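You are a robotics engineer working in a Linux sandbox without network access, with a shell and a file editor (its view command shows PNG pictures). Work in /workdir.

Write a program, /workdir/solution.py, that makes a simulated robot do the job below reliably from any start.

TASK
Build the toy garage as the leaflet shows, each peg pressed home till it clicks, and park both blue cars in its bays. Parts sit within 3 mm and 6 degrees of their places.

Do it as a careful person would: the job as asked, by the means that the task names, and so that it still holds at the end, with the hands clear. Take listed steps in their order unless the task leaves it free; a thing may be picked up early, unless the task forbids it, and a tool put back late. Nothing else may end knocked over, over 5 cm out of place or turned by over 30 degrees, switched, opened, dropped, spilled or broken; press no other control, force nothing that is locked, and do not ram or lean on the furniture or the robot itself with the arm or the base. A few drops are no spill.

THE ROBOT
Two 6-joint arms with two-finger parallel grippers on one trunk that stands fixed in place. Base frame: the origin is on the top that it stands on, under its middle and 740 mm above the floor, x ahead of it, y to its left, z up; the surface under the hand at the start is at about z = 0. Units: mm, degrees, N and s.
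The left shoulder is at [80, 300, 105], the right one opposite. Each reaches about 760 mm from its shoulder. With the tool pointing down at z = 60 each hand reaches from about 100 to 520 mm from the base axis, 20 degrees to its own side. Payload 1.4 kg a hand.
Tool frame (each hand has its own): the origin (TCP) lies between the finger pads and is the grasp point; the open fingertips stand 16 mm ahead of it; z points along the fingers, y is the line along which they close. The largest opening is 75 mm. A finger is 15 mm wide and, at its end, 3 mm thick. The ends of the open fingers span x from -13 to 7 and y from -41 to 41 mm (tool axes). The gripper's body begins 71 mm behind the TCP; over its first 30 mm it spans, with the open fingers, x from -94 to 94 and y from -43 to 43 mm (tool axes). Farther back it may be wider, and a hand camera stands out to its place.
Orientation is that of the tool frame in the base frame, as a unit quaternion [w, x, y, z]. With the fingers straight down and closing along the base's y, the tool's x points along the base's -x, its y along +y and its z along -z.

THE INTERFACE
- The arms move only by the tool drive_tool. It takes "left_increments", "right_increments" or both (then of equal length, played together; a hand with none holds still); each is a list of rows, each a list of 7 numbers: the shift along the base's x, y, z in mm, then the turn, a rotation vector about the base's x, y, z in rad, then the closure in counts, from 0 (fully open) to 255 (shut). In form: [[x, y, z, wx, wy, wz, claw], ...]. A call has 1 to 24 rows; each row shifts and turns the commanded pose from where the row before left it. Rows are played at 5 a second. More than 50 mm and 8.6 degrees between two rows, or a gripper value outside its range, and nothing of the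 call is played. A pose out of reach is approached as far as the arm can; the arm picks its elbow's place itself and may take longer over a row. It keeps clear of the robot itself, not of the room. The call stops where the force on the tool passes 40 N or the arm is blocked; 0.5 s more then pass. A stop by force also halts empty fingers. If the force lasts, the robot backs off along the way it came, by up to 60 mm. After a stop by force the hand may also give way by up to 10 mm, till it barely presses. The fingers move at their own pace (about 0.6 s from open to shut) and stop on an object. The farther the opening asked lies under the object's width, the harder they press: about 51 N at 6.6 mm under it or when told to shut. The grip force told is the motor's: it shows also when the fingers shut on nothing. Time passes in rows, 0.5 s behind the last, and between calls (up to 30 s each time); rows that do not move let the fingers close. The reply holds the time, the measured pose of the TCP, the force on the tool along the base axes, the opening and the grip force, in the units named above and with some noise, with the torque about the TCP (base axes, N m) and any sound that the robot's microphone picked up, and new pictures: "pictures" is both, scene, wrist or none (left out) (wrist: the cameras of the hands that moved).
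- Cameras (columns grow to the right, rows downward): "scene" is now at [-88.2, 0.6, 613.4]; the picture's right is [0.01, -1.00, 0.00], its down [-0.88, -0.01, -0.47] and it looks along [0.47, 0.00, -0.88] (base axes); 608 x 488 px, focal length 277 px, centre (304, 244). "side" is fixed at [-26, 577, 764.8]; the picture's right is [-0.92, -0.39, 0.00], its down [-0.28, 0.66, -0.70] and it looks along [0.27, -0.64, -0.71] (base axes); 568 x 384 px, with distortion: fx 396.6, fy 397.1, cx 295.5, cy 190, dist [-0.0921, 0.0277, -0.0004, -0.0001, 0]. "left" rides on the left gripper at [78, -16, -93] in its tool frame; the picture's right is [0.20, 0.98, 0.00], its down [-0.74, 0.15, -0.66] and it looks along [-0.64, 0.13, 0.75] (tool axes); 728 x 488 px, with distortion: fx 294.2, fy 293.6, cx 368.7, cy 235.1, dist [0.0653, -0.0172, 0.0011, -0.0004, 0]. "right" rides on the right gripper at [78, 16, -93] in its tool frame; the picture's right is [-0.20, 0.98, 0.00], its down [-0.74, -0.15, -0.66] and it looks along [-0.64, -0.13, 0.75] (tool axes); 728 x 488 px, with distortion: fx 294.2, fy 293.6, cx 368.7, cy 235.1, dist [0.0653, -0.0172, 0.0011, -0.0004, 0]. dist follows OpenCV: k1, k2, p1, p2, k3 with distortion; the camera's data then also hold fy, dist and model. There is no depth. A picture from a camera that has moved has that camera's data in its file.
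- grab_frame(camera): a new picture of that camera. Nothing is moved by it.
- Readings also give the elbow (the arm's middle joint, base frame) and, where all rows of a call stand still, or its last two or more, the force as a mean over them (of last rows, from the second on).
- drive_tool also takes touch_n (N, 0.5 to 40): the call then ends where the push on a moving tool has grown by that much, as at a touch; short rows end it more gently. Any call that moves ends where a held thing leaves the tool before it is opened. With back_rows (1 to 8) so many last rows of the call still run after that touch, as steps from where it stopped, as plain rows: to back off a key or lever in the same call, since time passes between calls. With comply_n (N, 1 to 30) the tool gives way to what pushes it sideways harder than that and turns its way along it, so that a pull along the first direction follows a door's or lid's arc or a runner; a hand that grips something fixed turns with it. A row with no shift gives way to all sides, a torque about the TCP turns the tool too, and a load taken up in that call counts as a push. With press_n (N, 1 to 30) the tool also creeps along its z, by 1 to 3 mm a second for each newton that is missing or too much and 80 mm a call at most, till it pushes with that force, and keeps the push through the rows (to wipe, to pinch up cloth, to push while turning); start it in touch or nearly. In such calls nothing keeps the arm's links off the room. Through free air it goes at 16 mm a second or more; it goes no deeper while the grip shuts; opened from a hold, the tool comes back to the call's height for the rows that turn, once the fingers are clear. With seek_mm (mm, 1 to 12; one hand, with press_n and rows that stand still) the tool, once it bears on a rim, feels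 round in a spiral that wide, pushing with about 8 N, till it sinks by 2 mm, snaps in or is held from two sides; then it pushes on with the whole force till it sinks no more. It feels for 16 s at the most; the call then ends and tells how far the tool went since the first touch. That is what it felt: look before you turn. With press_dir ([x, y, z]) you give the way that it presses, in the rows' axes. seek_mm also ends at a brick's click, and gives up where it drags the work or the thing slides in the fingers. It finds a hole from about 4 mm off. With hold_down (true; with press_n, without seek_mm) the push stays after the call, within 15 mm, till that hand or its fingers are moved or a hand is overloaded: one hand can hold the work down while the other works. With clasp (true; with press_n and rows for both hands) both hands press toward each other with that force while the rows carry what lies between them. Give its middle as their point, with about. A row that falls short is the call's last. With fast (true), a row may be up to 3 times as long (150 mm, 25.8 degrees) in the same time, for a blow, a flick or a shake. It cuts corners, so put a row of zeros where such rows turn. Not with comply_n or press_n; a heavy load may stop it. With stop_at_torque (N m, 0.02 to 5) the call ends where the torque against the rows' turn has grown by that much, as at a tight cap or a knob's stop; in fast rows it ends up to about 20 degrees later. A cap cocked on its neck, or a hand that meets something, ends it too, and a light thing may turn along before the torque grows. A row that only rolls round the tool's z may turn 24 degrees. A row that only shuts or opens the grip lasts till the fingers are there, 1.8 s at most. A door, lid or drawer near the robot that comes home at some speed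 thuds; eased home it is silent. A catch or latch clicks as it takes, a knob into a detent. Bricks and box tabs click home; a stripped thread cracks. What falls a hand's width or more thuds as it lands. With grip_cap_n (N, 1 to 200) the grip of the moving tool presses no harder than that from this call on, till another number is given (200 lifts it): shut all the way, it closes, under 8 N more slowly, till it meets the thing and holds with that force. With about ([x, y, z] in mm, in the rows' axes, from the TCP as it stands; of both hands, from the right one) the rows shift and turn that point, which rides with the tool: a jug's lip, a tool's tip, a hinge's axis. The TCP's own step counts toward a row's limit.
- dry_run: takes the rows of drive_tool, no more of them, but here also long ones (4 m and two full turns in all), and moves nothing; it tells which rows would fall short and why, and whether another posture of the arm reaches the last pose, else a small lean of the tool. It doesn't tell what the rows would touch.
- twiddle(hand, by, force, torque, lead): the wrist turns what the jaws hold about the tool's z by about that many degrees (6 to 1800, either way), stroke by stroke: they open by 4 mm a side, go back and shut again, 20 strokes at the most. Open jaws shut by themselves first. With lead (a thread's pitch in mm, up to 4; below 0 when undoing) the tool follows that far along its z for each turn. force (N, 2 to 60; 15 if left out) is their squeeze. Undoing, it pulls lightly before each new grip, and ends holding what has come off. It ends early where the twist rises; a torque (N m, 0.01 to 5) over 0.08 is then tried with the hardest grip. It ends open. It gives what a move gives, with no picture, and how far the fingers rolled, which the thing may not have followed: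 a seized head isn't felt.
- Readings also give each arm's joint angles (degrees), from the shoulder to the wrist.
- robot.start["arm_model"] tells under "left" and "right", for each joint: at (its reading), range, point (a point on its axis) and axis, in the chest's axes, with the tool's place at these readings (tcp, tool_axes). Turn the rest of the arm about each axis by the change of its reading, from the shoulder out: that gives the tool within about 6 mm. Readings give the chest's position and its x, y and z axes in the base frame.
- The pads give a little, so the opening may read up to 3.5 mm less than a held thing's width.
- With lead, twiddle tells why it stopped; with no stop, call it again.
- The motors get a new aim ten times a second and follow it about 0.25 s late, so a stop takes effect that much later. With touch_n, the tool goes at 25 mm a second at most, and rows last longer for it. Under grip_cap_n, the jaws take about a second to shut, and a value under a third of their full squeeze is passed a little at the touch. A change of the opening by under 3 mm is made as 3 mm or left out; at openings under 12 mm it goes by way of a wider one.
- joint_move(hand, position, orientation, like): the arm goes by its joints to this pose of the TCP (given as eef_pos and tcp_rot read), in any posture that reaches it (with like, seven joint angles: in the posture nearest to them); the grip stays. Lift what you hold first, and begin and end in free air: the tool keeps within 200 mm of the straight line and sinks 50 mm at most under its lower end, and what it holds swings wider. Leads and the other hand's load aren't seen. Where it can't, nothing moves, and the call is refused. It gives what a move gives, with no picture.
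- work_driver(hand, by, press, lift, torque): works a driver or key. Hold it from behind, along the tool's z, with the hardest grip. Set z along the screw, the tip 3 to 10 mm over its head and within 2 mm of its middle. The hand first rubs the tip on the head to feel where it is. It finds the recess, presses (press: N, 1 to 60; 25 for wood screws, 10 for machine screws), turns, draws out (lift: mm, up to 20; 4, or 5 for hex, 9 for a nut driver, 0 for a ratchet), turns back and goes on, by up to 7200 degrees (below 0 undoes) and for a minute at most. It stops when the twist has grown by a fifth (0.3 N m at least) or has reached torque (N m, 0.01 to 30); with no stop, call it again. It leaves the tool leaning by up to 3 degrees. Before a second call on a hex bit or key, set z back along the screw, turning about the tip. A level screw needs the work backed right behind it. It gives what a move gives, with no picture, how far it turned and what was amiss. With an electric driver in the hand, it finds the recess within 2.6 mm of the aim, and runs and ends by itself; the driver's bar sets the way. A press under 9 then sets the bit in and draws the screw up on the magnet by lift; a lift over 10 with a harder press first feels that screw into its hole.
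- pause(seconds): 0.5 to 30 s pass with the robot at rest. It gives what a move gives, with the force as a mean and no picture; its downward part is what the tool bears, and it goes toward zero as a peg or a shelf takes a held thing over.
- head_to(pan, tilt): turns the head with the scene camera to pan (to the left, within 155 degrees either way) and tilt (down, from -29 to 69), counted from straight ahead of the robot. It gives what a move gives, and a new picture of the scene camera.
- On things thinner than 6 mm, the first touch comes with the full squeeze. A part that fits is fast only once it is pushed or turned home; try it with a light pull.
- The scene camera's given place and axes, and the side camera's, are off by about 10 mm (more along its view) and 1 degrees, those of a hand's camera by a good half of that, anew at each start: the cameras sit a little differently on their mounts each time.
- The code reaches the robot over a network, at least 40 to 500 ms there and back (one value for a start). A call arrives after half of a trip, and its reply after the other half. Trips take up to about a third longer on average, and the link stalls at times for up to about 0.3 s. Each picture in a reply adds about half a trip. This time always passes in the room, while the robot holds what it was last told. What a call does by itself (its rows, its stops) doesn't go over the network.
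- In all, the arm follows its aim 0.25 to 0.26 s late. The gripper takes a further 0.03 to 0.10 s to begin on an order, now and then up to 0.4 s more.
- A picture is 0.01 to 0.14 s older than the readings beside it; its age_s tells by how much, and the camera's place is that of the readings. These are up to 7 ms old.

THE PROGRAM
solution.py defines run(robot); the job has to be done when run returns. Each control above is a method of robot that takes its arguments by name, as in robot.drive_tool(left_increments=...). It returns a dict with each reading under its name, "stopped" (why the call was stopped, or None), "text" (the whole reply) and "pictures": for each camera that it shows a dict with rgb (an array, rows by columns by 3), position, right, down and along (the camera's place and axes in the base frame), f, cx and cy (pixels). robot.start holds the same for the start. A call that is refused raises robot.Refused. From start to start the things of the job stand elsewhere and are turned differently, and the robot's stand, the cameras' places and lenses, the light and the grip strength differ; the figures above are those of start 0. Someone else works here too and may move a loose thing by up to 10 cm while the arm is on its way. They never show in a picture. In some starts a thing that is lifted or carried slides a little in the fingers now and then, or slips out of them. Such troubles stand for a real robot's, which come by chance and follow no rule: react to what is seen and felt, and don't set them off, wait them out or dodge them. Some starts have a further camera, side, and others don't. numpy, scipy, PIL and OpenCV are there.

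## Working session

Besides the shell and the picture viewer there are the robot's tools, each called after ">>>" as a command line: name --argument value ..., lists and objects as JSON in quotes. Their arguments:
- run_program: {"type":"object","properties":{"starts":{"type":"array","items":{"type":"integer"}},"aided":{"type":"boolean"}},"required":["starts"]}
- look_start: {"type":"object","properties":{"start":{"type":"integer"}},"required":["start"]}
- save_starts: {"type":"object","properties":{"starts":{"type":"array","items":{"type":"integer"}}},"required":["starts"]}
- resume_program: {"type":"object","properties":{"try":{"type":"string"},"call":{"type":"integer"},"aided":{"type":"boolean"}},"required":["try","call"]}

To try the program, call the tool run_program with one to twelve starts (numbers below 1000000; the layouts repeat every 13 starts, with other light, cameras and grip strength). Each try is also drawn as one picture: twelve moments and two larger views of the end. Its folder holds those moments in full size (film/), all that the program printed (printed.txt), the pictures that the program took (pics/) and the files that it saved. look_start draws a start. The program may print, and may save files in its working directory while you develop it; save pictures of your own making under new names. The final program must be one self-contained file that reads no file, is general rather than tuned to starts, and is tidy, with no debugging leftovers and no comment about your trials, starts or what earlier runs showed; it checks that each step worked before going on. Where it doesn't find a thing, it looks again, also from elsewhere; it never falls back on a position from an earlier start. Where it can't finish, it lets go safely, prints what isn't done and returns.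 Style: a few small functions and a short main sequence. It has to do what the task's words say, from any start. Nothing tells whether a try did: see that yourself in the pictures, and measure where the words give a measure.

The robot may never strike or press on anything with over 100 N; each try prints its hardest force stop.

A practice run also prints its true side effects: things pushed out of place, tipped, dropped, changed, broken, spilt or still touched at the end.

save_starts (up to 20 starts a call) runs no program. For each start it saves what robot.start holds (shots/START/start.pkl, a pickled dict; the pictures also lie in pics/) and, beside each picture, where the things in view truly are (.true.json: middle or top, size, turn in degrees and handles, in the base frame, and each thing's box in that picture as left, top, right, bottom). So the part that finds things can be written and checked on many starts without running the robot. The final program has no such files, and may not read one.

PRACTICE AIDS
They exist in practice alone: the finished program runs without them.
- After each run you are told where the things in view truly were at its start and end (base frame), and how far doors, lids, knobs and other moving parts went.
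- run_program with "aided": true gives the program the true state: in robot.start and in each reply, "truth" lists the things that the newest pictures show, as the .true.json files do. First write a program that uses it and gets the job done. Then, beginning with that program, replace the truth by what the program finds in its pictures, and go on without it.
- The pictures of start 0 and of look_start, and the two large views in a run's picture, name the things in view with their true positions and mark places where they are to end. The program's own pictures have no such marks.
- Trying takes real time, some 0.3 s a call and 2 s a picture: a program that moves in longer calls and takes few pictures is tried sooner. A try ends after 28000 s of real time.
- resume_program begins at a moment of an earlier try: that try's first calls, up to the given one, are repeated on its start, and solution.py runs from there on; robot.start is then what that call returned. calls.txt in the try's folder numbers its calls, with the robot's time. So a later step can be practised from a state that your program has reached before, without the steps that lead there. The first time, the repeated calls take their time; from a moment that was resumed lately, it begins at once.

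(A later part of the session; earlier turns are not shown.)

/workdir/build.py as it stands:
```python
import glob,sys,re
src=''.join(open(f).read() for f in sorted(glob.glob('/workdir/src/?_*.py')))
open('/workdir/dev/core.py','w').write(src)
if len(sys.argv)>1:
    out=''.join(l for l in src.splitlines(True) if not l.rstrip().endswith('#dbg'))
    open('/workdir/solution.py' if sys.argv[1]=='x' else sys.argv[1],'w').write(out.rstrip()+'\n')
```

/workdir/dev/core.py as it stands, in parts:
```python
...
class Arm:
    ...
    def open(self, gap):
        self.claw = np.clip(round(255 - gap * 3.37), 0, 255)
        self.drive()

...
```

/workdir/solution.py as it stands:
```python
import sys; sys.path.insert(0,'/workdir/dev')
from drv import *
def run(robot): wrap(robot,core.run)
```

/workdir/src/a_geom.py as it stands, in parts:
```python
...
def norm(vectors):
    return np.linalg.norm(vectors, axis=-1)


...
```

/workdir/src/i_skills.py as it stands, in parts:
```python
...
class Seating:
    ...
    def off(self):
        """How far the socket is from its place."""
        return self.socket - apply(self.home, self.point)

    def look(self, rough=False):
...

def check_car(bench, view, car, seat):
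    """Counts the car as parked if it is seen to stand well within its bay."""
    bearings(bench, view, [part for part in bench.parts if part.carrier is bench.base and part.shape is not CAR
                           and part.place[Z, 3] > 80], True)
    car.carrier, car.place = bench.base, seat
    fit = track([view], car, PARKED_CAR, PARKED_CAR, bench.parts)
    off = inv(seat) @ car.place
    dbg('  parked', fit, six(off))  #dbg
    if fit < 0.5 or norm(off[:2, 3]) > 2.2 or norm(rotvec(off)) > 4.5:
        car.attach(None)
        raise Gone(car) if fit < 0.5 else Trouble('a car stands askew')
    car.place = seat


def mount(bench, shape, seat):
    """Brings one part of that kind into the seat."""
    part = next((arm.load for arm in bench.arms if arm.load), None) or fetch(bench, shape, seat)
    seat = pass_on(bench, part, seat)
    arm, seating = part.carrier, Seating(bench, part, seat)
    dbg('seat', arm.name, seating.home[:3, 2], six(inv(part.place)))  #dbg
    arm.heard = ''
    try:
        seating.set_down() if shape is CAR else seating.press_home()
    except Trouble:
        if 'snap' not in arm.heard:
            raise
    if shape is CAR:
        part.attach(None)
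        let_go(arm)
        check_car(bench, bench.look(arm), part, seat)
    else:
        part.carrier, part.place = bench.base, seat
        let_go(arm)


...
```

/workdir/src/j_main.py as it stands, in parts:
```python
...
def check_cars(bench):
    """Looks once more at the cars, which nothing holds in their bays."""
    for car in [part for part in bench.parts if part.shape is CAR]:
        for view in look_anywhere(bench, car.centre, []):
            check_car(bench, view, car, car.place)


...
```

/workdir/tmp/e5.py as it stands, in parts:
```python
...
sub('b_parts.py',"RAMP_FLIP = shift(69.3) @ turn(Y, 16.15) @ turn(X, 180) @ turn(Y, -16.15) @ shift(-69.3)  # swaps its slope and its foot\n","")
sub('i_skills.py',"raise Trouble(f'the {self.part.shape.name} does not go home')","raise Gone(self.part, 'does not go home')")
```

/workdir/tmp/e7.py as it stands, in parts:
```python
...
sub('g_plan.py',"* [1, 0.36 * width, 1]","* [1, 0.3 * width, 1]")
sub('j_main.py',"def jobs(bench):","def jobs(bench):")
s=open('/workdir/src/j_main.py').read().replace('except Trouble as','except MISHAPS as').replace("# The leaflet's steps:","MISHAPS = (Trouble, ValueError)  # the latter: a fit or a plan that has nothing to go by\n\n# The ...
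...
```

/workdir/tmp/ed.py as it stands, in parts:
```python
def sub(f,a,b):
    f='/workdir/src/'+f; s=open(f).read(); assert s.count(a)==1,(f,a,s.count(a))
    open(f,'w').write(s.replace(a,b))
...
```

```bash
cd /workdir/tmp && cat > e40.py <<'EOF'
from ed import *
sub('i_skills.py','''def check_car(bench, view, car, seat):
    """Counts the car as parked if it is seen to stand well within its bay."""''','''def check_car(bench, view, car, seat, allowed):
    """Counts the car as parked if it is seen to stand within so many millimetres of its bay's middle."""''')
sub('i_skills.py','norm(off[:2, 3]) > 2.2 or','norm(off[:2, 3]) > allowed or')
sub('i_skills.py','check_car(bench, bench.look(arm), part, seat)','check_car(bench, bench.look(arm), part, seat, 1.8)')
sub('j_main.py','check_car(bench, view, car, car.place)','check_car(bench, view, car, car.place, 2.7)')
EOF
python e40.py; cd .. && python build.py tmp/final.py && wc tmp/final.py && grep -n "dbg" tmp/final.py; awk 'length>125 {print FILENAME": "FNR": "length}' tmp/final.py; python -m pyflakes tmp/final.py 2>&1 | head; sed -n 1,300p tmp/final.py
```

```text
  2060  13839 108265 tmp/final.py
tmp/final.py: 220: 133
tmp/final.py: 236: 127
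tmp/final.py: 253: 128
tmp/final.py: 604: 126
tmp/final.py: 614: 127
tmp/final.py: 1027: 136
tmp/final.py: 1045: 127
tmp/final.py: 1048: 126
tmp/final.py: 1058: 127
tmp/final.py: 1265: 129
tmp/final.py: 1560: 133
tmp/final.py: 2058: 129
python3.13: No module named pyflakes
"""Builds the toy garage as its leaflet shows, with two soft arms and their hand cameras."""
import copy

import cv2
import numpy as np
from scipy.spatial import ConvexHull
from scipy.spatial.transform import Rotation

X, Y, Z = 0, 1, 2
EYE = np.eye(4)


class Trouble(Exception):
    """A step did not work out."""


# ---------------------------------------------------------------- poses (4 x 4, mm and degrees, also in stacks)

def shift(x, y=0.0, z=0.0):
    pose = np.tile(EYE, np.broadcast(x, y, z).shape + (1, 1))
    pose[..., X, 3], pose[..., Y, 3], pose[..., Z, 3] = x, y, z
    return pose


def turn(axis, degrees):
    angle, i, j = np.radians(degrees), (axis + 1) % 3, (axis + 2) % 3
    pose = np.tile(EYE, np.shape(angle) + (1, 1))
    pose[..., i, i] = pose[..., j, j] = np.cos(angle)
    pose[..., j, i], pose[..., i, j] = np.sin(angle), -np.sin(angle)
    return pose


def twist(six):
    """The pose given by a shift and a rotation vector."""
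    six = np.asarray(six, float)
    pose = shift(six[..., 0], six[..., 1], six[..., 2])
    pose[..., :3, :3] = Rotation.from_rotvec(np.radians(six[..., 3:])).as_matrix()
    return pose


def rotvec(pose):
    return np.degrees(Rotation.from_matrix(pose[..., :3, :3]).as_rotvec())


def inv(pose):
    return np.linalg.inv(pose)


def apply(pose, points):
    points = np.asarray(points, float)
    moved = np.atleast_2d(points) @ np.swapaxes(pose[..., :3, :3], -1, -2) + pose[..., None, :3, 3]
    return moved[..., 0, :] if points.ndim == 1 else moved


def norm(vectors):
    return np.linalg.norm(vectors, axis=-1)


def unit(vectors):
    return vectors / (norm(vectors)[..., None] + 1e-12)


def adjoint(pose):
    """Maps a small twist in the axes of a pose to the same motion about the origin (turn in rad)."""
    rot, rad = pose[:3, :3], np.radians(1)
    return np.block([[rot, np.cross(pose[:3, 3], rot.T).T * rad], [np.zeros((3, 3)), rot * rad]])


def between(start, end, shares):
    """Poses on the straight way from start to end."""
    poses = twist(np.outer(shares, np.r_[0, 0, 0, rotvec(end @ inv(start))])) @ start
    poses[:, :3, 3] = start[:3, 3] + np.outer(shares, end[:3, 3] - start[:3, 3])
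    return poses


def first(values):
    return values[0]


def raised(pose, height):
    return shift(0, 0, height) @ pose


# ---------------------------------------------------------------- the kit, as convex solids (origin: middle of the foot)

RED, ORANGE, YELLOW, GREEN, BLUE, BROWN, LIGHT, SLATE, DARK, GREY = range(10)
SIGHTS = unit(np.array([(np.cos(2.4 * k), np.sin(2.4 * k), np.tan(np.arcsin(k / 80))) for k in range(-79, 80)]))


def block(length, width, low, high, x=0, y=0):
    return [(x + i * length / 2, y + j * width / 2, z) for i in (-1, 1) for j in (-1, 1) for z in (low, high)]


def lathe(profile, x=0, y=0):
    return [(x + r * np.cos(a), y + r * np.sin(a), z) for r, z in profile for a in np.arange(16) * np.pi / 8]


def prism(side, width, y=0):
    return [(x, y + j * width / 2, z) for x, z in side for j in (-1, 1)]


def peg(length, width, low, high, x, y):
    return block(length, width, low, high - 2, x, y) + block(length - 2.2, width - 2.2, low, high, x, y), GREY, 0


def paint(length, width, z, x, y, colour=LIGHT):
    return block(length, width, z, z + 0.1, x, y), colour, 0


class Solids:
    """A union of convex bodies."""

    def __init__(self, bodies):
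        planes = [np.unique(ConvexHull(body).equations.round(5) + 0.0, axis=0) for body in bodies]
        self.first = np.cumsum([0] + [len(p) for p in planes[:-1]])
        self.planes = np.concatenate(planes).astype(np.float32)

    def distance(self, points):
        """How far the points lie outside, or less."""
        heights = points.astype(np.float32) @ self.planes[:, :3].T + self.planes[:, 3]
        return np.maximum.reduceat(heights, self.first, axis=-1).min(-1)

    def hides(self, points, eye):
        rate = (points - eye) @ self.planes[:, :3].T
        share = -(self.planes[:, :3] @ eye + self.planes[:, 3] + 0.05) / np.where(abs(rate) < 1e-9, 1e-9, rate)
        enters = np.maximum.reduceat(np.where(rate < 0, share, -9), self.first, axis=1)
        leaves = np.minimum.reduceat(np.where(rate < 0, 9, share), self.first, axis=1)
        return ((enters < leaves) & (enters < 0.999) & (leaves > 0)).any(1)


def edge_samples(corners, step):
    """Points along the edges of a convex body: place, direction and the two faces' normals."""
    hull, samples, walked = ConvexHull(corners), [], step / 2
    for i, neighbours in enumerate(hull.neighbors):
        for j in neighbours[neighbours > i]:
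            faces = hull.equations[[i, j], :3]
            if faces[0] @ faces[1] < 0.9999:
                a, b = hull.points[np.intersect1d(hull.simplices[i], hull.simplices[j])]
                length = norm(b - a)
                spots = [s for s in np.arange(walked % step, length, step) if length < 4 or 0.8 < s < length - 0.8]
                for s in spots or [length / 2] * int(length > 3.2 and len(corners) <= 16):
                    samples.append([a + (b - a) * s / length, (b - a) / length, *faces])
                walked -= length
    return np.reshape(samples, (-1, 4, 3))


class Shape:
    """One kind of part.

    bodies: (corners, colour, radius of the edges); symmetry: turns about z that leave it as it is;
    rests: directions that can point down; key: a point within its first body;
    grips: (point, closing direction, width, cost); depths: (how far beyond the TCP that point may lie, cost);
    socket: where it takes its peg; step: spacing of the edge samples.
    """

    def __init__(self, name, bodies, key, grips=(), depths=((3, 0),), socket=(0, 0, 0), symmetry=1, rests=(), step=2.0):
        self.name, self.key, self.grips, self.depths, self.socket = name, np.array(key, float), grips, depths, socket
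        self.turns = turn(Z, np.arange(symmetry) * 360 / symmetry)
        thick = [np.ptp(corners, axis=0).min() > 0.2 for corners, _, _ in bodies]
        solid = [body for body, is_thick in zip(bodies, thick) if is_thick]
        self.solids = Solids([corners for corners, _, _ in solid])
        self.corners = np.concatenate([corners for corners, _, _ in solid])
        low, high = self.corners.min(0), self.corners.max(0)
        self.size, self.centre, self.tint = high - low, (low + high) / 2, bodies[0][1]
        self.tinted = [np.array(corners) for corners, colour, _ in solid if colour == self.tint]
        self.radius = norm(self.corners - self.centre).max()
        self.box = np.array(block(*self.size[:2], 0, high[Z]))
        self.rests = [self.resting(down) for down in [(0, 0, -1), *rests]]
        samples = [edge_samples(b[0], step if is_thick else 2.5 * step) for b, is_thick in zip(bodies, thick)]
        body = np.repeat(np.arange(len(bodies)), [len(s) for s in samples])
        samples = np.concatenate(samples)
        keep = np.random.default_rng(0).permutation(np.flatnonzero(self.solids.distance(samples[:, 0]) > -0.2))
        self.points, self.along, self.face1, self.face2 = samples[keep].transpose(1, 0, 2)
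        self.colour, self.bevel = (np.array([b[k] for b in bodies])[body[keep]] for k in (1, 2))
        self.painted = ~np.array(thick)[body[keep]]
        self.outward = unit(self.face1 + self.face2)
        self.seam = np.zeros(len(keep), bool)
        for corners, colour, _ in solid:
            self.seam |= (self.colour == colour) & (Solids([corners]).distance(self.points + self.outward * 0.5) < 0.1)
        self.depth = np.array([min(w for w in np.ptp(b[0], axis=0) if w > 0.2) / 2 for b in bodies])[body[keep]]
        self.middles, self.tints = np.array([np.mean(b[0], 0) for b in bodies]), np.array([b[1] for b in bodies])
        self.stakes = np.array([np.ptp(b[0], axis=0)[:2].min() for b in bodies[1:]] + [0])[np.arange(len(bodies)) - 1]
        self.outlines = np.array([self.outline(sight) for sight in SIGHTS])

    def outline(self, sight):
        """The samples at which a colour ends, seen from that direction."""
        k = np.flatnonzero((self.face1 @ sight * (self.face2 @ sight) < 0) & ~self.seam & (self.colour != GREY))[:240]
        return np.resize(k[~self.solids.hides(self.points[k], self.centre + 1000 * sight)], 160)

    def resting(self, down):
        """The pose in which it rests on z = 0 with that direction down, its key point over the origin."""
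        down = unit(np.array(down, float))
        axis = unit(np.cross(down, [0, 0, -1])) if abs(down[Z]) < 1 - 1e-6 else np.array([1, 0, 0])
        pose = twist(np.r_[0, 0, 0, axis * np.degrees(np.arccos(-down[Z]))])
        key = apply(pose, self.key)
        return shift(-key[X], -key[Y], -apply(pose, self.corners)[:, Z].min()) @ pose


BOTH = (-1, 1)
ALONG, ACROSS, UPRIGHT = np.eye(3)
TIP = (11, 0.8)
WEDGE = [(-60.3, 0), (60.3, 0), (60.3, 5.7), (-60.3, 82)]
WHEEL = [(6.5 * np.cos(a), 6.5 + 6.5 * np.sin(a)) for a in np.arange(16) * np.pi / 8]
BASE_PEGS = [*[peg(10, 10, 14, 24, x, 68 * s) for x in (-122, 0) for s in BOTH],
             peg(11, 5, 14, 23, -85, 0), peg(11, 5, 14, 23, -37, 0), peg(24, 10, 14, 23, 45.4, 0)]
DECK_PEGS = [peg(5, 11, 6, 15, -62, 0), *[peg(7, 7, 6, 15, -62, 41 * s) for s in BOTH],
             *[peg(30, 3.5, 6, 14, 0, 73 * s) for s in BOTH]]

BASE = Shape('base', [(block(279.8, 169.8, 0, 14), SLATE, 1.5), paint(123.5, 34.4, 14, -69.7, 0), *BASE_PEGS,
                      *[paint(17.2, 3.7, 14, 29.45 * k - 120.3, 52.8 * s) for k in range(9) for s in BOTH]],
             key=(80, 0, 12), step=4)
DECK = Shape('deck', [(block(150.5, 164.6, 0, 6), GREEN, 1), (block(56, 10, 6, 21.7), LIGHT, 1), *DECK_PEGS,
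                      *[(lathe([(4.7, 6), (4.7, 6.1)], 61 * i, 68 * j), GREY, 0) for i in BOTH for j in BOTH],
                      *[paint(76, 1.4, 6, 0, 34 * i + 20.4 * j) for i in BOTH for j in BOTH],
                      *[paint(1.4, 42, 6, 37.65 * j, 34 * i) for i in BOTH for j in BOTH]],
             key=(52, 0, 5), grips=[((x, 0, 15), ACROSS, 10, abs(x) / 15) for x in (-18, 0, 18)], depths=[(10, 0)], step=4)
RAMP = Shape('ramp', [(prism([*WEDGE[:2], (60.3, 1), (-60.3, 75.5)], 47.6), ORANGE, 0),
                      *[(prism(WEDGE, 3, 22.5 * s), ORANGE, 0) for s in BOTH]],
             key=(-25, 0, 25), socket=(-30.7, 0, 0), depths=[(3, 0), (10, 0.3)], step=3,
             grips=[*[((x, 0, z), ACROSS, 48, cost) for x, z, cost in ((-30, 35, 0), (-45, 58, 0.5), (-18, 42, 0.2), (-3, 32, 0.5))],
                    *[((15, y, 16.5), unit(np.array([0.278, 0, 0.96])), 42, 1) for y in (-6, 6)]],
             rests=[(0, 1, 0), (0, -1, 0), (-1, 0, 0), (76.3, 0, 120.6)])
PILLAR = Shape('pillar', [(block(18, 18, 0, 70), RED, 1), (lathe([(3.8, 70), (3.8, 80.6), (3.1, 82)]), RED, 0)],
               key=(0, 0, 35), grips=[((0, 0, z), way, 18, 0) for z in (20, 54) for way in (ALONG, ACROSS)],
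               depths=[(3, 0), TIP], symmetry=4, rests=[(0, 1, 0)])
PUMP = Shape('pump', [(block(22.8, 15.9, 39, 45), RED, 1.8), (block(22, 15, 0, 39), LIGHT, 1.5),
                      *[(block(3, 3.9, 14, 32, 12.1 * s), DARK, 1.2) for s in BOTH],
                      *[(block(14, 0.1, 24.8, 34, 0, 7.55 * s), DARK, 0) for s in BOTH]],
             key=(0, 0, 42), depths=[(3, 0), TIP, (16, 2.5)], symmetry=2,
             grips=[((0, 0, 31), ACROSS, 16, 0), ((0, 0, 11), ACROSS, 15, 0.3), ((0, 0, 41), ALONG, 23, 0.5),
                    ((0, 0, 6), ALONG, 22, 0.3), ((0, 0, 23), ALONG, 27, 1), ((0, 0, 22.5), UPRIGHT, 45, 1)],
             rests=[(0, 1, -0.01), (1, 0, -0.17), (0, 0, 1)], step=1.5)
LAMP = Shape('lamp', [(block(13.8, 13.8, 0, 18), DARK, 0.7), (lathe([(3.8, 18), (2.9, 52.4)]), DARK, 0),
                      (lathe([(4.1, 52.4), (7.55, 57.6), (7.55, 63.5), (3.1, 67.5)]), LIGHT, 0)],
             key=(0, 0, 9), depths=[(9, 0), (12, 0.3)], symmetry=4, rests=[(0, 1, -0.01)], step=1.5,
             grips=[((0, 0, z), way, width, cost) for z, width, cost in ((12, 14, 0), (60, 15, 3)) for way in (ALONG, ACROSS)])
SIGN = Shape('sign', [(block(4, 28, 35.2, 63), BLUE, 0.8), (block(13, 19, 0, 15.7), BLUE, 0.8),
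                      (block(3.6, 5.8, 15.7, 35.2), GREY, 0)],
             key=(0, 10, 49), depths=[(9, 0), (12.5, 0.3)], symmetry=2, rests=[(1, 0, 0.095), (0, 1, -0.13)], step=1.5,
             grips=[((0, 0, 10.5), ALONG, 13, 0), ((0, 0, 10.5), ACROSS, 19, 0.3), ((0, 0, 50), ALONG, 4, 1),
                    ((0, 0, 50), ACROSS, 28, 2)])
RAIL = Shape('railing', [(block(40, 9, 0, 11), YELLOW, 0.5), (block(90, 8.6, 19.2, 24), YELLOW, 0.5),
                         *[(block(6, 8.6, 11, 19.2, 14 * s), YELLOW, 0.5) for s in BOTH],
                         *[(block(6, 8.6, 0, 19.2, 42.1 * s), YELLOW, 0.5) for s in BOTH]],
             key=(0, 0, 5.5), depths=[(3, 0), (9, 0), (13, 0.5)], symmetry=2, rests=[(0, 1, 0), (0, 0, 1)],
             grips=[((0, 0, 14), ACROSS, 9, 0), *[((x, 0, 15), ACROSS, 9, 1) for x in (-40, 40)],
                    *[((x, 0, 12), UPRIGHT, 24, 0.5) for x in (-42, -14, 14, 42)]])
CAR = Shape('car', [(prism([(-33, 4), (33, 4), (33, 17), (-13.8, 17.4), (-33, 14)], 29.3), BLUE, 2),
                    (prism([(-11, 17), (25, 17), (13, 25), (-4, 25)], 23.8), DARK, 1),
                    (block(19, 25.2, 25, 26, 4.4), YELLOW, 0.4),
                    *[(prism([(x + 20.1 * i, z) for x, z in WHEEL], 4, 14 * j), DARK, 0.5) for i in BOTH for j in BOTH]],
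            key=(-22, 0, 11), depths=[(8, 0), (14, 1)], rests=[(0, 1, 0), (0, -1, 0), (0, 0, 1)],
            grips=[((0, 0, 11), ACROSS, 31, 0), *[((x, 0, 10), ACROSS, 32, 1) for x in (-21, 21)], ((4, 0, 15), UPRIGHT, 26, 2),
                   ((5, 0, 21), ACROSS, 26, 3), ((0, 0, 10), ALONG, 66, 4)])


def tray(length, width):
    return Shape('tray', [(block(length - 6, width - 6, 0, 1), BROWN, 0),
                          *[(block(3, width - 6, 0, 10.5, s * (length - 3) / 2), BROWN, 1) for s in BOTH],
                          *[(block(length - 6, 3, 0, 10.5, 0, s * (width - 3) / 2), BROWN, 1) for s in BOTH]],
                 key=(0, 0, 0.5), step=10)


TRAYS = [tray(312, 254), tray(312, 220)]


class Part:
    """A thing whose place is given in the frame of its carrier: the table (None), an arm's tool or the base."""

    def __init__(self, shape, place):
        self.shape, self.place, self.carrier, self.source = shape, place, None, place

    def attach(self, carrier):
        self.place, self.carrier = inv(carrier.pose) @ self.pose if carrier else self.pose, carrier

    @property
    def pose(self):
        return self.carrier.pose @ self.place if self.carrier else self.place

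    @property
    def centre(self):
        return apply(self.pose, self.shape.centre)

    @property
    def lowest(self):
        return apply(self.pose, self.shape.corners)[:, Z].min()


# ---------------------------------------------------------------- the arms

JOINT_AXES = (Z, Y, Y, Y, Z, X)
LINKS = [EYE, shift(20, 0, 105), shift(0, 0, 264) @ turn(Y, -90), shift(245, 0, 60), shift(74), EYE]
FLANGE = shift(166.3, 0, -44) @ turn(Y, 90)
JOINT_LOW, JOINT_HIGH = np.array([[-145, -85, 28, -85, -84, -114], [145, 112, 170, 85, 84, 114]])
LEAN = 20
BACKLASH = np.array([0.15, 0, 0, 0, 0, 0.1])
FRICTION = np.array([0.33, 0.3, 0.27, 0.6, 0.67, 0.58])  # how far a joint without load rests behind its command
JERK = np.array([0.11, 0.15, 0.15, 0.18, 0.12, 0.12])  # how far a small step of a joint may go amiss
TOUCH = 4.5  # a force that tells of contact
STIFFNESS = np.array([80e3, 80e3, 80e3, 10e3, 10e3, 10e3])  # N mm per rad
```

```bash
cd /workdir && python build.py x && python -c "import ast;ast.parse(open('solution.py').read());import solution;print('ok')" && grep -n "truth\|open(" solution.py | grep -v "arm.open\|watcher.open\|def open\|self.open"
```

```text
ok
```

>>> run_program --starts '[64,65,66,67,68,69,70,71,72,73]' --aided false

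```text
start 64: the program ran to its end; ended at 1256 s after 829 calls; force stops 0; side effects: none; picture: runs/027_start64/film.png
truly, at the start (base frame, mm): garage base middle [308.0, -191.0, 12.0], turned -149.0 degrees; parking deck middle [400.0, 90.0, 25.0], turned -90.0 degrees; mini coupe middle [240.0, -450.0, 17.0], turned -90.0 degrees; mini coupe middle [70.0, -558.0, 13.0], turned 90.0 degrees; fuel pump middle [414.0, -522.0, 12.0], turned 8.0 degrees; fuel pump middle [351.0, -556.0, 12.0], turned 98.0 degrees; pillar middle [465.0, -418.0, 45.0], turned -90.0 degrees; pillar middle [465.0, -476.0, 45.0], turned -90.0 degrees; pillar middle [465.0, -534.0, 45.0], turned -90.0 degrees; pillar middle [465.0, -592.0, 45.0], turned -90.0 degrees; garage ramp middle [255.0, 89.0, 45.0], turned -90.0 degrees; lamp post middle [400.0, -418.0, 38.0], turned -90.0 degrees; lamp post middle [400.0, -476.0, 38.0], turned -90.0 degrees; parking sign middle [330.0, -592.0, 36.0], turned -90.0 degrees; railing middle [342.0, -470.0, 16.0], turned -90.0 degrees; railing middle [227.0, -518.0, 9.0], turned -70.0 degrees
truly, at the end (base frame, mm): garage base middle [307.0, -191.0, 12.0], turned -149.0 degrees; parking deck middle [359.0, -160.0, 95.0], turned -149.0 degrees; mini coupe middle [342.0, -131.0, 103.0], turned -148.0 degrees; mini coupe middle [377.0, -190.0, 103.0], turned -149.0 degrees; fuel pump middle [339.0, -172.0, 37.0], turned -149.0 degrees; fuel pump middle [380.0, -147.0, 37.0], turned -149.0 degrees; pillar middle [342.0, -250.0, 55.0], turned -150.0 degrees; pillar middle [446.0, -187.0, 55.0], turned 121.0 degrees; pillar middle [376.0, -70.0, 55.0], turned 31.0 degrees; pillar middle [272.0, -133.0, 55.0],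 turned 31.0 degrees; garage ramp middle [241.0, -231.0, 55.0], turned -149.0 degrees; lamp post middle [391.0, -92.0, 124.0], turned -149.0 degrees; lamp post middle [434.0, -162.0, 124.0], turned -149.0 degrees; parking sign middle [412.0, -127.0, 122.0], turned 31.0 degrees; railing middle [397.0, -221.0, 102.0], turned 32.0 degrees; railing middle [322.0, -98.0, 102.0], turned -148.0 degrees
The garage is built and both cars are parked.

start 65: the program ran to its end; ended at 1193 s after 711 calls; force stops 0; side effects: none; picture: runs/027_start65/film.png
truly, at the start (base frame, mm): garage base middle [253.0, -2.0, 12.0], turned 46.0 degrees; parking deck middle [399.0, 291.0, 25.0], turned -90.0 degrees; mini coupe middle [240.0, -250.0, 17.0], turned -90.0 degrees; mini coupe middle [242.0, -386.0, 17.0], turned -132.0 degrees; fuel pump middle [361.0, -336.0, 12.0], turned -78.0 degrees; fuel pump middle [400.0, -392.0, 27.0], turned -90.0 degrees; pillar middle [465.0, -218.0, 45.0], turned -90.0 degrees; pillar middle [465.0, -276.0, 45.0], turned -90.0 degrees; pillar middle [465.0, -334.0, 45.0], turned -90.0 degrees; pillar middle [465.0, -392.0, 45.0], turned -90.0 degrees; garage ramp middle [254.0, 289.0, 45.0], turned -90.0 degrees; lamp post middle [400.0, -218.0, 38.0], turned -90.0 degrees; lamp post middle [400.0, -276.0, 38.0], turned -90.0 degrees; parking sign middle [330.0, -392.0, 36.0], turned -90.0 degrees; railing middle [328.0, -234.0, 9.0], turned 103.0 degrees; railing middle [294.0, -270.0, 16.0], turned -90.0 degrees
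truly, at the end (base frame, mm): garage base middle [253.0, -2.0, 12.0], turned 45.0 degrees; parking deck middle [210.0, -46.0, 95.0], turned 46.0 degrees; mini coupe middle [185.0, -22.0, 103.0], turned 47.0 degrees; mini coupe middle [234.0, -70.0, 103.0], turned 46.0 degrees; fuel pump middle [193.0, -63.0, 37.0], turned 46.0 degrees; fuel pump middle [227.0, -29.0, 37.0], turned -135.0 degrees; pillar middle [204.0, 45.0, 55.0], turned -45.0 degrees; pillar middle [301.0, -50.0, 55.0], turned 136.0 degrees; pillar middle [216.0, -137.0, 55.0], turned 135.0 degrees; pillar middle [119.0, -42.0, 55.0], turned 46.0 degrees; garage ramp middle [307.0, 52.0, 55.0], turned 45.0 degrees; lamp post middle [196.0, -119.0, 124.0], turned -44.0 degrees; lamp post middle [137.0, -62.0, 124.0], turned 44.0 degrees; parking sign middle [166.0, -90.0, 122.0], turned 45.0 degrees; railing middle [158.0, 5.0, 102.0], turned -134.0 degrees; railing middle [261.0, -96.0, 102.0], turned -134.0 degrees
The garage is built and both cars are parked.

start 66: the program ran to its end; ended at 1514 s after 935 calls; force stops 0; side effects: none; picture: runs/027_start66/film.png
truly, at the start (base frame, mm): garage base middle [321.0, 208.0, 12.0], turned -162.0 degrees; parking deck middle [386.0, 450.0, 25.0], turned -177.0 degrees; mini coupe middle [240.0, -50.0, 17.0], turned -90.0 degrees; mini coupe middle [142.0, -171.0, 13.0], turned 89.0 degrees; fuel pump middle [389.0, -128.0, 12.0], turned 115.0 degrees; fuel pump middle [380.0, 33.0, 11.0], turned -90.0 degrees; pillar middle [465.0, -18.0, 45.0], turned -90.0 degrees; pillar middle [465.0, -76.0, 45.0], turned -90.0 degrees; pillar middle [465.0, -134.0, 45.0], turned -90.0 degrees; pillar middle [465.0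, -192.0, 45.0], turned -90.0 degrees; garage ramp middle [255.0, 489.0, 45.0], turned -90.0 degrees; lamp post middle [400.0, -18.0, 38.0], turned -90.0 degrees; lamp post middle [400.0, -76.0, 38.0], turned -90.0 degrees; parking sign middle [330.0, -192.0, 36.0], turned -90.0 degrees; railing middle [325.0, -41.0, 9.0], turned 12.0 degrees; railing middle [251.0, -164.0, 9.0], turned 155.0 degrees
truly, at the end (base frame, mm): garage base middle [320.0, 208.0, 12.0], turned -162.0 degrees; parking deck middle [378.0, 227.0, 95.0], turned -162.0 degrees; mini coupe middle [367.0, 259.0, 103.0], turned -161.0 degrees; mini coupe middle [387.0, 194.0, 103.0], turned -162.0 degrees; fuel pump middle [401.0, 235.0, 37.0], turned 18.0 degrees; fuel pump middle [355.0, 220.0, 37.0], turned 18.0 degrees; pillar middle [457.0, 182.0, 55.0], turned -161.0 degrees; pillar middle [414.0, 311.0, 55.0], turned -162.0 degrees; pillar middle [341.0, 144.0, 55.0], turned 18.0 degrees; pillar middle [299.0, 273.0, 55.0], turned 18.0 degrees; garage ramp middle [247.0, 184.0, 55.0], turned -162.0 degrees; lamp post middle [449.0, 207.0, 124.0], turned -73.0 degrees; lamp post middle [424.0, 285.0, 124.0], turned -72.0 degrees; parking sign middle [437.0, 246.0, 122.0], turned -162.0 degrees; railing middle [355.0, 295.0, 102.0], turned -162.0 degrees; railing middle [400.0, 158.0, 102.0], turned -162.0 degrees
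a pump is not where it was
The garage is built and both cars are parked.

start 67: the program ran to its end; ended at 1454 s after 938 calls; force stops 0; side effects: none; picture: runs/027_start67/film.png
truly, at the start (base frame, mm): garage base middle [393.0, 190.0, 12.0], turned -98.0 degrees; parking deck middle [400.0, 490.0, 25.0], turned -90.0 degrees; mini coupe middle [240.0, -50.0, 17.0], turned -90.0 degrees; mini coupe middle [263.0, -195.0, 17.0], turned -32.0 degrees; fuel pump middle [385.0, -121.0, 12.0], turned -178.0 degrees; fuel pump middle [412.0, -214.0, 13.0], turned 94.0 degrees; pillar middle [465.0, -18.0, 45.0], turned -90.0 degrees; pillar middle [465.0, -76.0, 45.0], turned -90.0 degrees; pillar middle [465.0, -134.0, 45.0], turned -90.0 degrees; pillar middle [465.0, -192.0, 45.0], turned -90.0 degrees; garage ramp middle [252.0, 516.0, 28.0], turned -77.0 degrees; lamp post middle [400.0, -18.0, 38.0], turned -90.0 degrees; lamp post middle [400.0, -76.0, 38.0], turned -90.0 degrees; parking sign middle [330.0, -192.0, 36.0], turned -90.0 degrees; railing middle [202.0, 40.0, 5.0], turned -1.0 degrees; railing middle [220.0, -126.0, 9.0], turned 100.0 degrees
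truly, at the end (base frame, mm): garage base middle [392.0, 190.0, 12.0], turned -98.0 degrees; parking deck middle [400.0, 250.0, 95.0], turned -98.0 degrees; mini coupe middle [433.0, 245.0, 103.0], turned -100.0 degrees; mini coupe middle [367.0, 255.0, 103.0], turned -97.0 degrees; fuel pump middle [404.0, 274.0, 37.0], turned 82.0 degrees; pillar middle [477.0, 301.0, 55.0], turned -9.0 degrees; pillar middle [459.0, 180.0, 55.0], turned -8.0 degrees; pillar middle [342.0, 320.0, 55.0], turned -9.0 degrees; pillar middle [325.0, 200.0, 55.0], turned 172.0 degrees; garage ramp middle [381.0, 114.0, 55.0], turned -98.0 degrees; lamp post middle [449.0, 306.0, 124.0], turned -8.0 degrees; lamp post middle [368.0, 317.0, 124.0], turned -8.0 degrees; parking sign middle [409.0, 311.0, 122.0], turned 81.0 degrees; railing middle [471.0, 240.0, 102.0], turned 82.0 degrees; railing middle [329.0, 260.0, 102.0], turned 82.0 degrees; deck tray middle [350.0, 490.0, 7.0], turned -90.0 degrees
The garage is built and both cars are parked.

start 68: the program ran to its end; ended at 2212 s after 1148 calls; force stops 0; side effects: none; picture: runs/027_start68/film.png
truly, at the start (base frame, mm): garage base middle [322.0, 212.0, 12.0], turned -16.0 degrees; parking deck middle [378.0, 489.0, 25.0], turned -90.0 degrees; mini coupe middle [221.0, -19.0, 17.0], turned -102.0 degrees; mini coupe middle [240.0, -155.0, 17.0], turned -90.0 degrees; fuel pump middle [391.0, -142.0, 12.0], turned -166.0 degrees; fuel pump middle [400.0, -192.0, 27.0], turned -90.0 degrees; pillar middle [465.0, -18.0, 45.0], turned -90.0 degrees; pillar middle [465.0, -76.0, 45.0], turned -90.0 degrees; pillar middle [465.0, -134.0, 45.0], turned -90.0 degrees; pillar middle [465.0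, -192.0, 45.0], turned -90.0 degrees; garage ramp middle [233.0, 489.0, 45.0], turned -90.0 degrees; lamp post middle [400.0, -18.0, 38.0], turned -90.0 degrees; lamp post middle [400.0, -76.0, 38.0], turned -90.0 degrees; parking sign middle [330.0, -192.0, 36.0], turned -90.0 degrees; railing middle [330.0, -12.0, 9.0], turned 162.0 degrees; railing middle [295.0, -129.0, 9.0], turned 93.0 degrees
truly, at the end (base frame, mm): garage base middle [321.0, 212.0, 12.0], turned -16.0 degrees; parking deck middle [262.0, 229.0, 95.0], turned -16.0 degrees; mini coupe middle [253.0, 196.0, 103.0], turned -16.0 degrees; mini coupe middle [272.0, 261.0, 103.0], turned -15.0 degrees; fuel pump middle [286.0, 223.0, 37.0], turned -16.0 degrees; fuel pump middle [240.0, 236.0, 37.0], turned 164.0 degrees; pillar middle [340.0, 278.0, 55.0], turned -17.0 degrees; pillar middle [303.0, 147.0, 55.0], turned 74.0 degrees; pillar middle [223.0, 312.0, 55.0], turned -105.0 degrees; pillar middle [185.0, 181.0, 55.0], turned -16.0 degrees; garage ramp middle [395.0, 191.0, 55.0], turned -16.0 degrees; lamp post middle [214.0, 285.0, 124.0], turned 74.0 degrees; lamp post middle [191.0, 207.0, 124.0], turned 164.0 degrees; parking sign middle [202.0, 246.0, 122.0], turned 165.0 degrees; railing middle [282.0, 298.0, 102.0], turned 164.0 degrees; railing middle [242.0, 160.0, 102.0], turned 164.0 degrees
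a pillar cannot be seated as it is held
the right arm cannot go that way
a railing is not where it was
The garage is built and both cars are parked.

start 69: the program ran to its end; ended at 1161 s after 547 calls; force stops 0; side effects: none; picture: runs/027_start69/film.png
truly, at the start (base frame, mm): garage base middle [302.0, 201.0, 12.0], turned -90.0 degrees; parking deck middle [379.0, 479.0, 25.0], turned -90.0 degrees; mini coupe middle [240.0, -50.0, 17.0], turned -90.0 degrees; mini coupe middle [287.0, -126.0, 17.0], turned -93.0 degrees; fuel pump middle [363.0, -5.0, 12.0], turned 68.0 degrees; fuel pump middle [369.0, -116.0, 12.0], turned 88.0 degrees; pillar middle [465.0, -18.0, 45.0], turned -90.0 degrees; pillar middle [465.0, -76.0, 45.0], turned -90.0 degrees; pillar middle [465.0, -134.0, 45.0], turned -90.0 degrees; pillar middle [465.0, -192.0, 45.0], turned -90.0 degrees; garage ramp middle [234.0, 479.0, 45.0], turned -90.0 degrees; lamp post middle [400.0, -18.0, 38.0], turned -90.0 degrees; lamp post middle [400.0, -76.0, 38.0], turned -90.0 degrees; parking sign middle [330.0, -192.0, 36.0], turned -90.0 degrees; railing middle [335.0, -96.0, 9.0], turned 85.0 degrees; railing middle [66.0, -144.0, 5.0], turned 70.0 degrees
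truly, at the end (base frame, mm): garage base middle [301.0, 201.0, 12.0], turned -90.0 degrees; parking deck middle [379.0, 479.0, 25.0], turned -90.0 degrees; mini coupe middle [241.0, -52.0, 17.0], turned -90.0 degrees; mini coupe middle [287.0, -129.0, 17.0], turned -94.0 degrees; fuel pump middle [301.0, 238.0, 37.0], turned 91.0 degrees; fuel pump middle [300.0, 286.0, 37.0], turned -89.0 degrees; pillar middle [369.0, 201.0, 55.0], turned 180.0 degrees; pillar middle [368.0, 323.0, 55.0], turned -179.0 degrees; pillar middle [233.0, 200.0, 55.0], turned -180.0 degrees; pillar middle [153.0, 260.0, 9.0], turned 112.0 degrees; garage ramp middle [234.0, 479.0, 45.0], turned -90.0 degrees; lamp post middle [401.0, 16.0, 16.0], turned -89.0 degrees; lamp post middle [401.0, -79.0, 38.0], turned -91.0 degrees; parking sign middle [330.0, -194.0, 36.0], turned -91.0 degrees; railing middle [335.0, -99.0, 9.0], turned 85.0 degrees; railing middle [66.0, -144.0, 5.0], turned 70.0 degrees
the right hand has met something
the left arm was stopped: stopped in row 23 (left hand): the held thing left the tool; the commanded pose is now the measured one
no way to take a pillar to its place
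no way to take a pillar to its place
no way to take a pillar to its place
no way to take a pillar to its place
no way to take a pillar to its place
no way to take a pillar to its place
no way to take a pillar to its place
no way to take a pillar to its place
Giving up: no way to take a pillar to its place. Not in place: pillar, deck, ramp, sign, lamp, lamp, car, car, railing, railing

start 70: the program ran to its end; ended at 1840 s after 1025 calls; force stops 0; side effects: none; picture: runs/027_start70/film.png
truly, at the start (base frame, mm): garage base middle [311.0, 198.0, 12.0], turned -176.0 degrees; parking deck middle [384.0, 490.0, 25.0], turned 83.0 degrees; mini coupe middle [240.0, -50.0, 17.0], turned -90.0 degrees; mini coupe middle [246.0, -187.0, 17.0], turned 11.0 degrees; fuel pump middle [277.0, 41.0, 8.0], turned -106.0 degrees; fuel pump middle [315.0, -155.0, 12.0], turned -86.0 degrees; pillar middle [465.0, -18.0, 45.0], turned -90.0 degrees; pillar middle [465.0, -76.0, 45.0], turned -90.0 degrees; pillar middle [465.0, -134.0, 45.0], turned -90.0 degrees; pillar middle [465.0, -192.0, 45.0], turned -90.0 degrees; garage ramp middle [228.0, 510.0, 45.0], turned -85.0 degrees; lamp post middle [400.0, -18.0, 38.0], turned -90.0 degrees; lamp post middle [400.0, -76.0, 38.0], turned -90.0 degrees; parking sign middle [330.0, -192.0, 36.0], turned -90.0 degrees; railing middle [342.0, -70.0, 16.0], turned -90.0 degrees; railing middle [294.0, -70.0, 16.0], turned -90.0 degrees
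truly, at the end (base frame, mm): garage base middle [309.0, 198.0, 12.0], turned -176.0 degrees; parking deck middle [370.0, 202.0, 95.0], turned -176.0 degrees; mini coupe middle [371.0, 169.0, 103.0], turned -176.0 degrees; mini coupe middle [367.0, 236.0, 103.0], turned -176.0 degrees; fuel pump middle [346.0, 200.0, 37.0], turned 4.0 degrees; fuel pump middle [394.0, 204.0, 37.0], turned 5.0 degrees; pillar middle [436.0, 139.0, 55.0], turned -176.0 degrees; pillar middle [426.0, 274.0, 55.0], turned -86.0 degrees; pillar middle [304.0, 266.0, 55.0], turned -85.0 degrees; pillar middle [314.0, 130.0, 55.0], turned 95.0 degrees; garage ramp middle [233.0, 192.0, 55.0], turned -176.0 degrees; lamp post middle [435.0, 166.0, 124.0], turned -86.0 degrees; lamp post middle [429.0, 248.0, 124.0], turned -86.0 degrees; parking sign middle [432.0, 207.0, 122.0], turned -175.0 degrees; railing middle [364.0, 274.0, 102.0], turned 4.0 degrees; railing middle [375.0, 130.0, 102.0], turned 4.0 degrees
a pillar cannot be seated as it is held
the right hand has missed
The garage is built and both cars are parked.

start 71: the program ran to its end; ended at 1550 s after 917 calls; force stops 0; side effects: none; picture: runs/027_start71/film.png
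truly, at the start (base frame, mm): garage base middle [297.0, 262.0, 12.0], turned -95.0 degrees; parking deck middle [354.0, 547.0, 25.0], turned -7.0 degrees; mini coupe middle [190.0, 0.0, 17.0], turned -90.0 degrees; mini coupe middle [0.0, -114.0, 13.0], turned 8.0 degrees; fuel pump middle [266.0, 52.0, 12.0], turned -81.0 degrees; fuel pump middle [350.0, -142.0, 27.0], turned -90.0 degrees; pillar middle [415.0, 32.0, 45.0], turned -90.0 degrees; pillar middle [415.0, -26.0, 45.0], turned -90.0 degrees; pillar middle [415.0, -84.0, 45.0], turned -90.0 degrees; pillar middle [415.0, -142.0, 45.0], turned -90.0 degrees; garage ramp middle [198.0, 586.0, 28.0], turned -87.0 degrees; lamp post middle [350.0, 32.0, 38.0], turned -90.0 degrees; lamp post middle [350.0, -26.0, 38.0], turned -90.0 degrees; parking sign middle [280.0, -142.0, 36.0], turned -90.0 degrees; railing middle [367.0, 101.0, 5.0], turned 14.0 degrees; railing middle [202.0, -107.0, 9.0], turned 114.0 degrees
truly, at the end (base frame, mm): garage base middle [295.0, 262.0, 12.0], turned -95.0 degrees; parking deck middle [300.0, 322.0, 95.0], turned -95.0 degrees; mini coupe middle [266.0, 325.0, 103.0], turned -95.0 degrees; mini coupe middle [334.0, 320.0, 103.0], turned -96.0 degrees; fuel pump middle [298.0, 299.0, 37.0], turned 85.0 degrees; fuel pump middle [302.0, 347.0, 37.0], turned 85.0 degrees; pillar middle [373.0, 378.0, 55.0], turned 85.0 degrees; pillar middle [363.0, 256.0, 55.0], turned -5.0 degrees; pillar middle [238.0, 389.0, 55.0], turned 85.0 degrees; pillar middle [228.0, 268.0, 55.0], turned -5.0 degrees; garage ramp middle [289.0, 186.0, 55.0], turned -95.0 degrees; lamp post middle [264.0, 387.0, 124.0], turned -95.0 degrees; lamp post middle [346.0, 381.0, 124.0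], turned -95.0 degrees; parking sign middle [305.0, 384.0, 122.0], turned 85.0 degrees; railing middle [228.0, 328.0, 102.0], turned -95.0 degrees; railing middle [371.0, 316.0, 102.0], turned -95.0 degrees
The garage is built and both cars are parked.

start 72: the program ran to its end; ended at 1563 s after 942 calls; force stops 0; side effects: none; picture: runs/027_start72/film.png
truly, at the start (base frame, mm): garage base middle [241.0, 129.0, 12.0], turned -177.0 degrees; parking deck middle [383.0, 416.0, 25.0], turned -83.0 degrees; mini coupe middle [240.0, -100.0, 17.0], turned -90.0 degrees; mini coupe middle [174.0, -176.0, 13.0], turned -86.0 degrees; fuel pump middle [380.0, -167.0, 12.0], turned 173.0 degrees; fuel pump middle [372.0, -245.0, 12.0], turned 180.0 degrees; pillar middle [465.0, -68.0, 45.0], turned -90.0 degrees; pillar middle [465.0, -126.0, 45.0], turned -90.0 degrees; pillar middle [465.0, -184.0, 45.0], turned -90.0 degrees; pillar middle [465.0, -242.0, 45.0], turned -90.0 degrees; garage ramp middle [239.0, 396.0, 45.0], turned -83.0 degrees; lamp post middle [400.0, -68.0, 38.0], turned -90.0 degrees; lamp post middle [400.0, -126.0, 38.0], turned -90.0 degrees; parking sign middle [330.0, -242.0, 36.0], turned -90.0 degrees; railing middle [348.0, -209.0, 9.0], turned -2.0 degrees; railing middle [294.0, -120.0, 16.0], turned -90.0 degrees
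truly, at the end (base frame, mm): garage base middle [241.0, 129.0, 12.0], turned -177.0 degrees; parking deck middle [302.0, 131.0, 95.0], turned -177.0 degrees; mini coupe middle [304.0, 98.0, 103.0], turned -175.0 degrees; mini coupe middle [300.0, 165.0, 103.0], turned -178.0 degrees; fuel pump middle [278.0, 130.0, 37.0], turned -177.0 degrees; fuel pump middle [326.0, 133.0, 37.0], turned 3.0 degrees; pillar middle [359.0, 202.0, 55.0], turned -177.0 degrees; pillar middle [238.0, 197.0, 55.0], turned -88.0 degrees; pillar middle [366.0, 66.0, 55.0], turned 3.0 degrees; pillar middle [244.0, 61.0, 55.0], turned -87.0 degrees; garage ramp middle [164.0, 125.0, 55.0], turned -177.0 degrees; lamp post middle [366.0, 94.0, 124.0], turned -177.0 degrees; lamp post middle [362.0, 176.0, 124.0], turned -87.0 degrees; parking sign middle [364.0, 135.0, 122.0], turned -177.0 degrees; railing middle [298.0, 203.0, 102.0], turned -177.0 degrees; railing middle [306.0, 60.0, 102.0], turned 3.0 degrees
a car is not where it was
a car stands askew
The garage is built and both cars are parked.

start 73: the program ran to its end; ended at 1038 s after 676 calls; force stops 0; side effects: garage ramp is still touched; picture: runs/027_start73/film.png
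truly, at the start (base frame, mm): garage base middle [297.0, 231.0, 12.0], turned 161.0 degrees; parking deck middle [400.0, 490.0, 25.0], turned -90.0 degrees; mini coupe middle [240.0, -50.0, 17.0], turned -90.0 degrees; mini coupe middle [240.0, -155.0, 17.0], turned -90.0 degrees; fuel pump middle [334.0, -131.0, 12.0], turned 97.0 degrees; fuel pump middle [424.0, 52.0, 8.0], turned -132.0 degrees; pillar middle [465.0, -18.0, 45.0], turned -90.0 degrees; pillar middle [465.0, -76.0, 45.0], turned -90.0 degrees; pillar middle [465.0, -134.0, 45.0], turned -90.0 degrees; pillar middle [465.0, -192.0, 45.0], turned -90.0 degrees; garage ramp middle [260.0, 473.0, 28.0], turned 74.0 degrees; lamp post middle [400.0, -18.0, 38.0], turned -90.0 degrees; lamp post middle [400.0, -76.0, 38.0], turned -90.0 degrees; parking sign middle [330.0, -192.0, 36.0], turned -90.0 degrees; railing middle [199.0, 54.0, 5.0], turned -1.0 degrees; railing middle [142.0, -156.0, 5.0], turned 138.0 degrees
truly, at the end (base frame, mm): garage base middle [403.0, 179.0, 12.0], turned 168.0 degrees; parking deck middle [463.0, 166.0, 95.0], turned 168.0 degrees; mini coupe middle [240.0, -50.0, 17.0], turned -90.0 degrees; mini coupe middle [240.0, -155.0, 17.0], turned -90.0 degrees; fuel pump middle [486.0, 161.0, 37.0], turned -11.0 degrees; fuel pump middle [439.0, 171.0, 37.0], turned -12.0 degrees; pillar middle [536.0, 219.0, 55.0], turned 168.0 degrees; pillar middle [507.0, 87.0, 55.0], turned 168.0 degrees; pillar middle [417.0, 245.0, 55.0], turned 78.0 degrees; pillar middle [388.0, 112.0, 55.0], turned -12.0 degrees; garage ramp middle [402.0, 244.0, 232.0], turned 44.0 degrees; lamp post middle [400.0, -18.0, 38.0], turned -90.0 degrees; lamp post middle [400.0, -76.0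, 38.0], turned -90.0 degrees; parking sign middle [330.0, -192.0, 36.0], turned -90.0 degrees; railing middle [199.0, 54.0, 5.0], turned -1.0 degrees; railing middle [142.0, -156.0, 5.0], turned 138.0 degrees
a pump is not where it was
a base is not where it was
a base is not where it was
the left arm cannot go that way
the left arm cannot go that way
the left arm cannot go that way
the left arm cannot go that way
the left arm cannot go that way
the left arm cannot go that way
the left arm cannot go that way
Giving up: the left arm cannot go that way. Not in place: ramp, sign, lamp, lamp, car, car, railing, railing
the left arm cannot go that way
the left arm cannot go that way
the left arm cannot go that way
```

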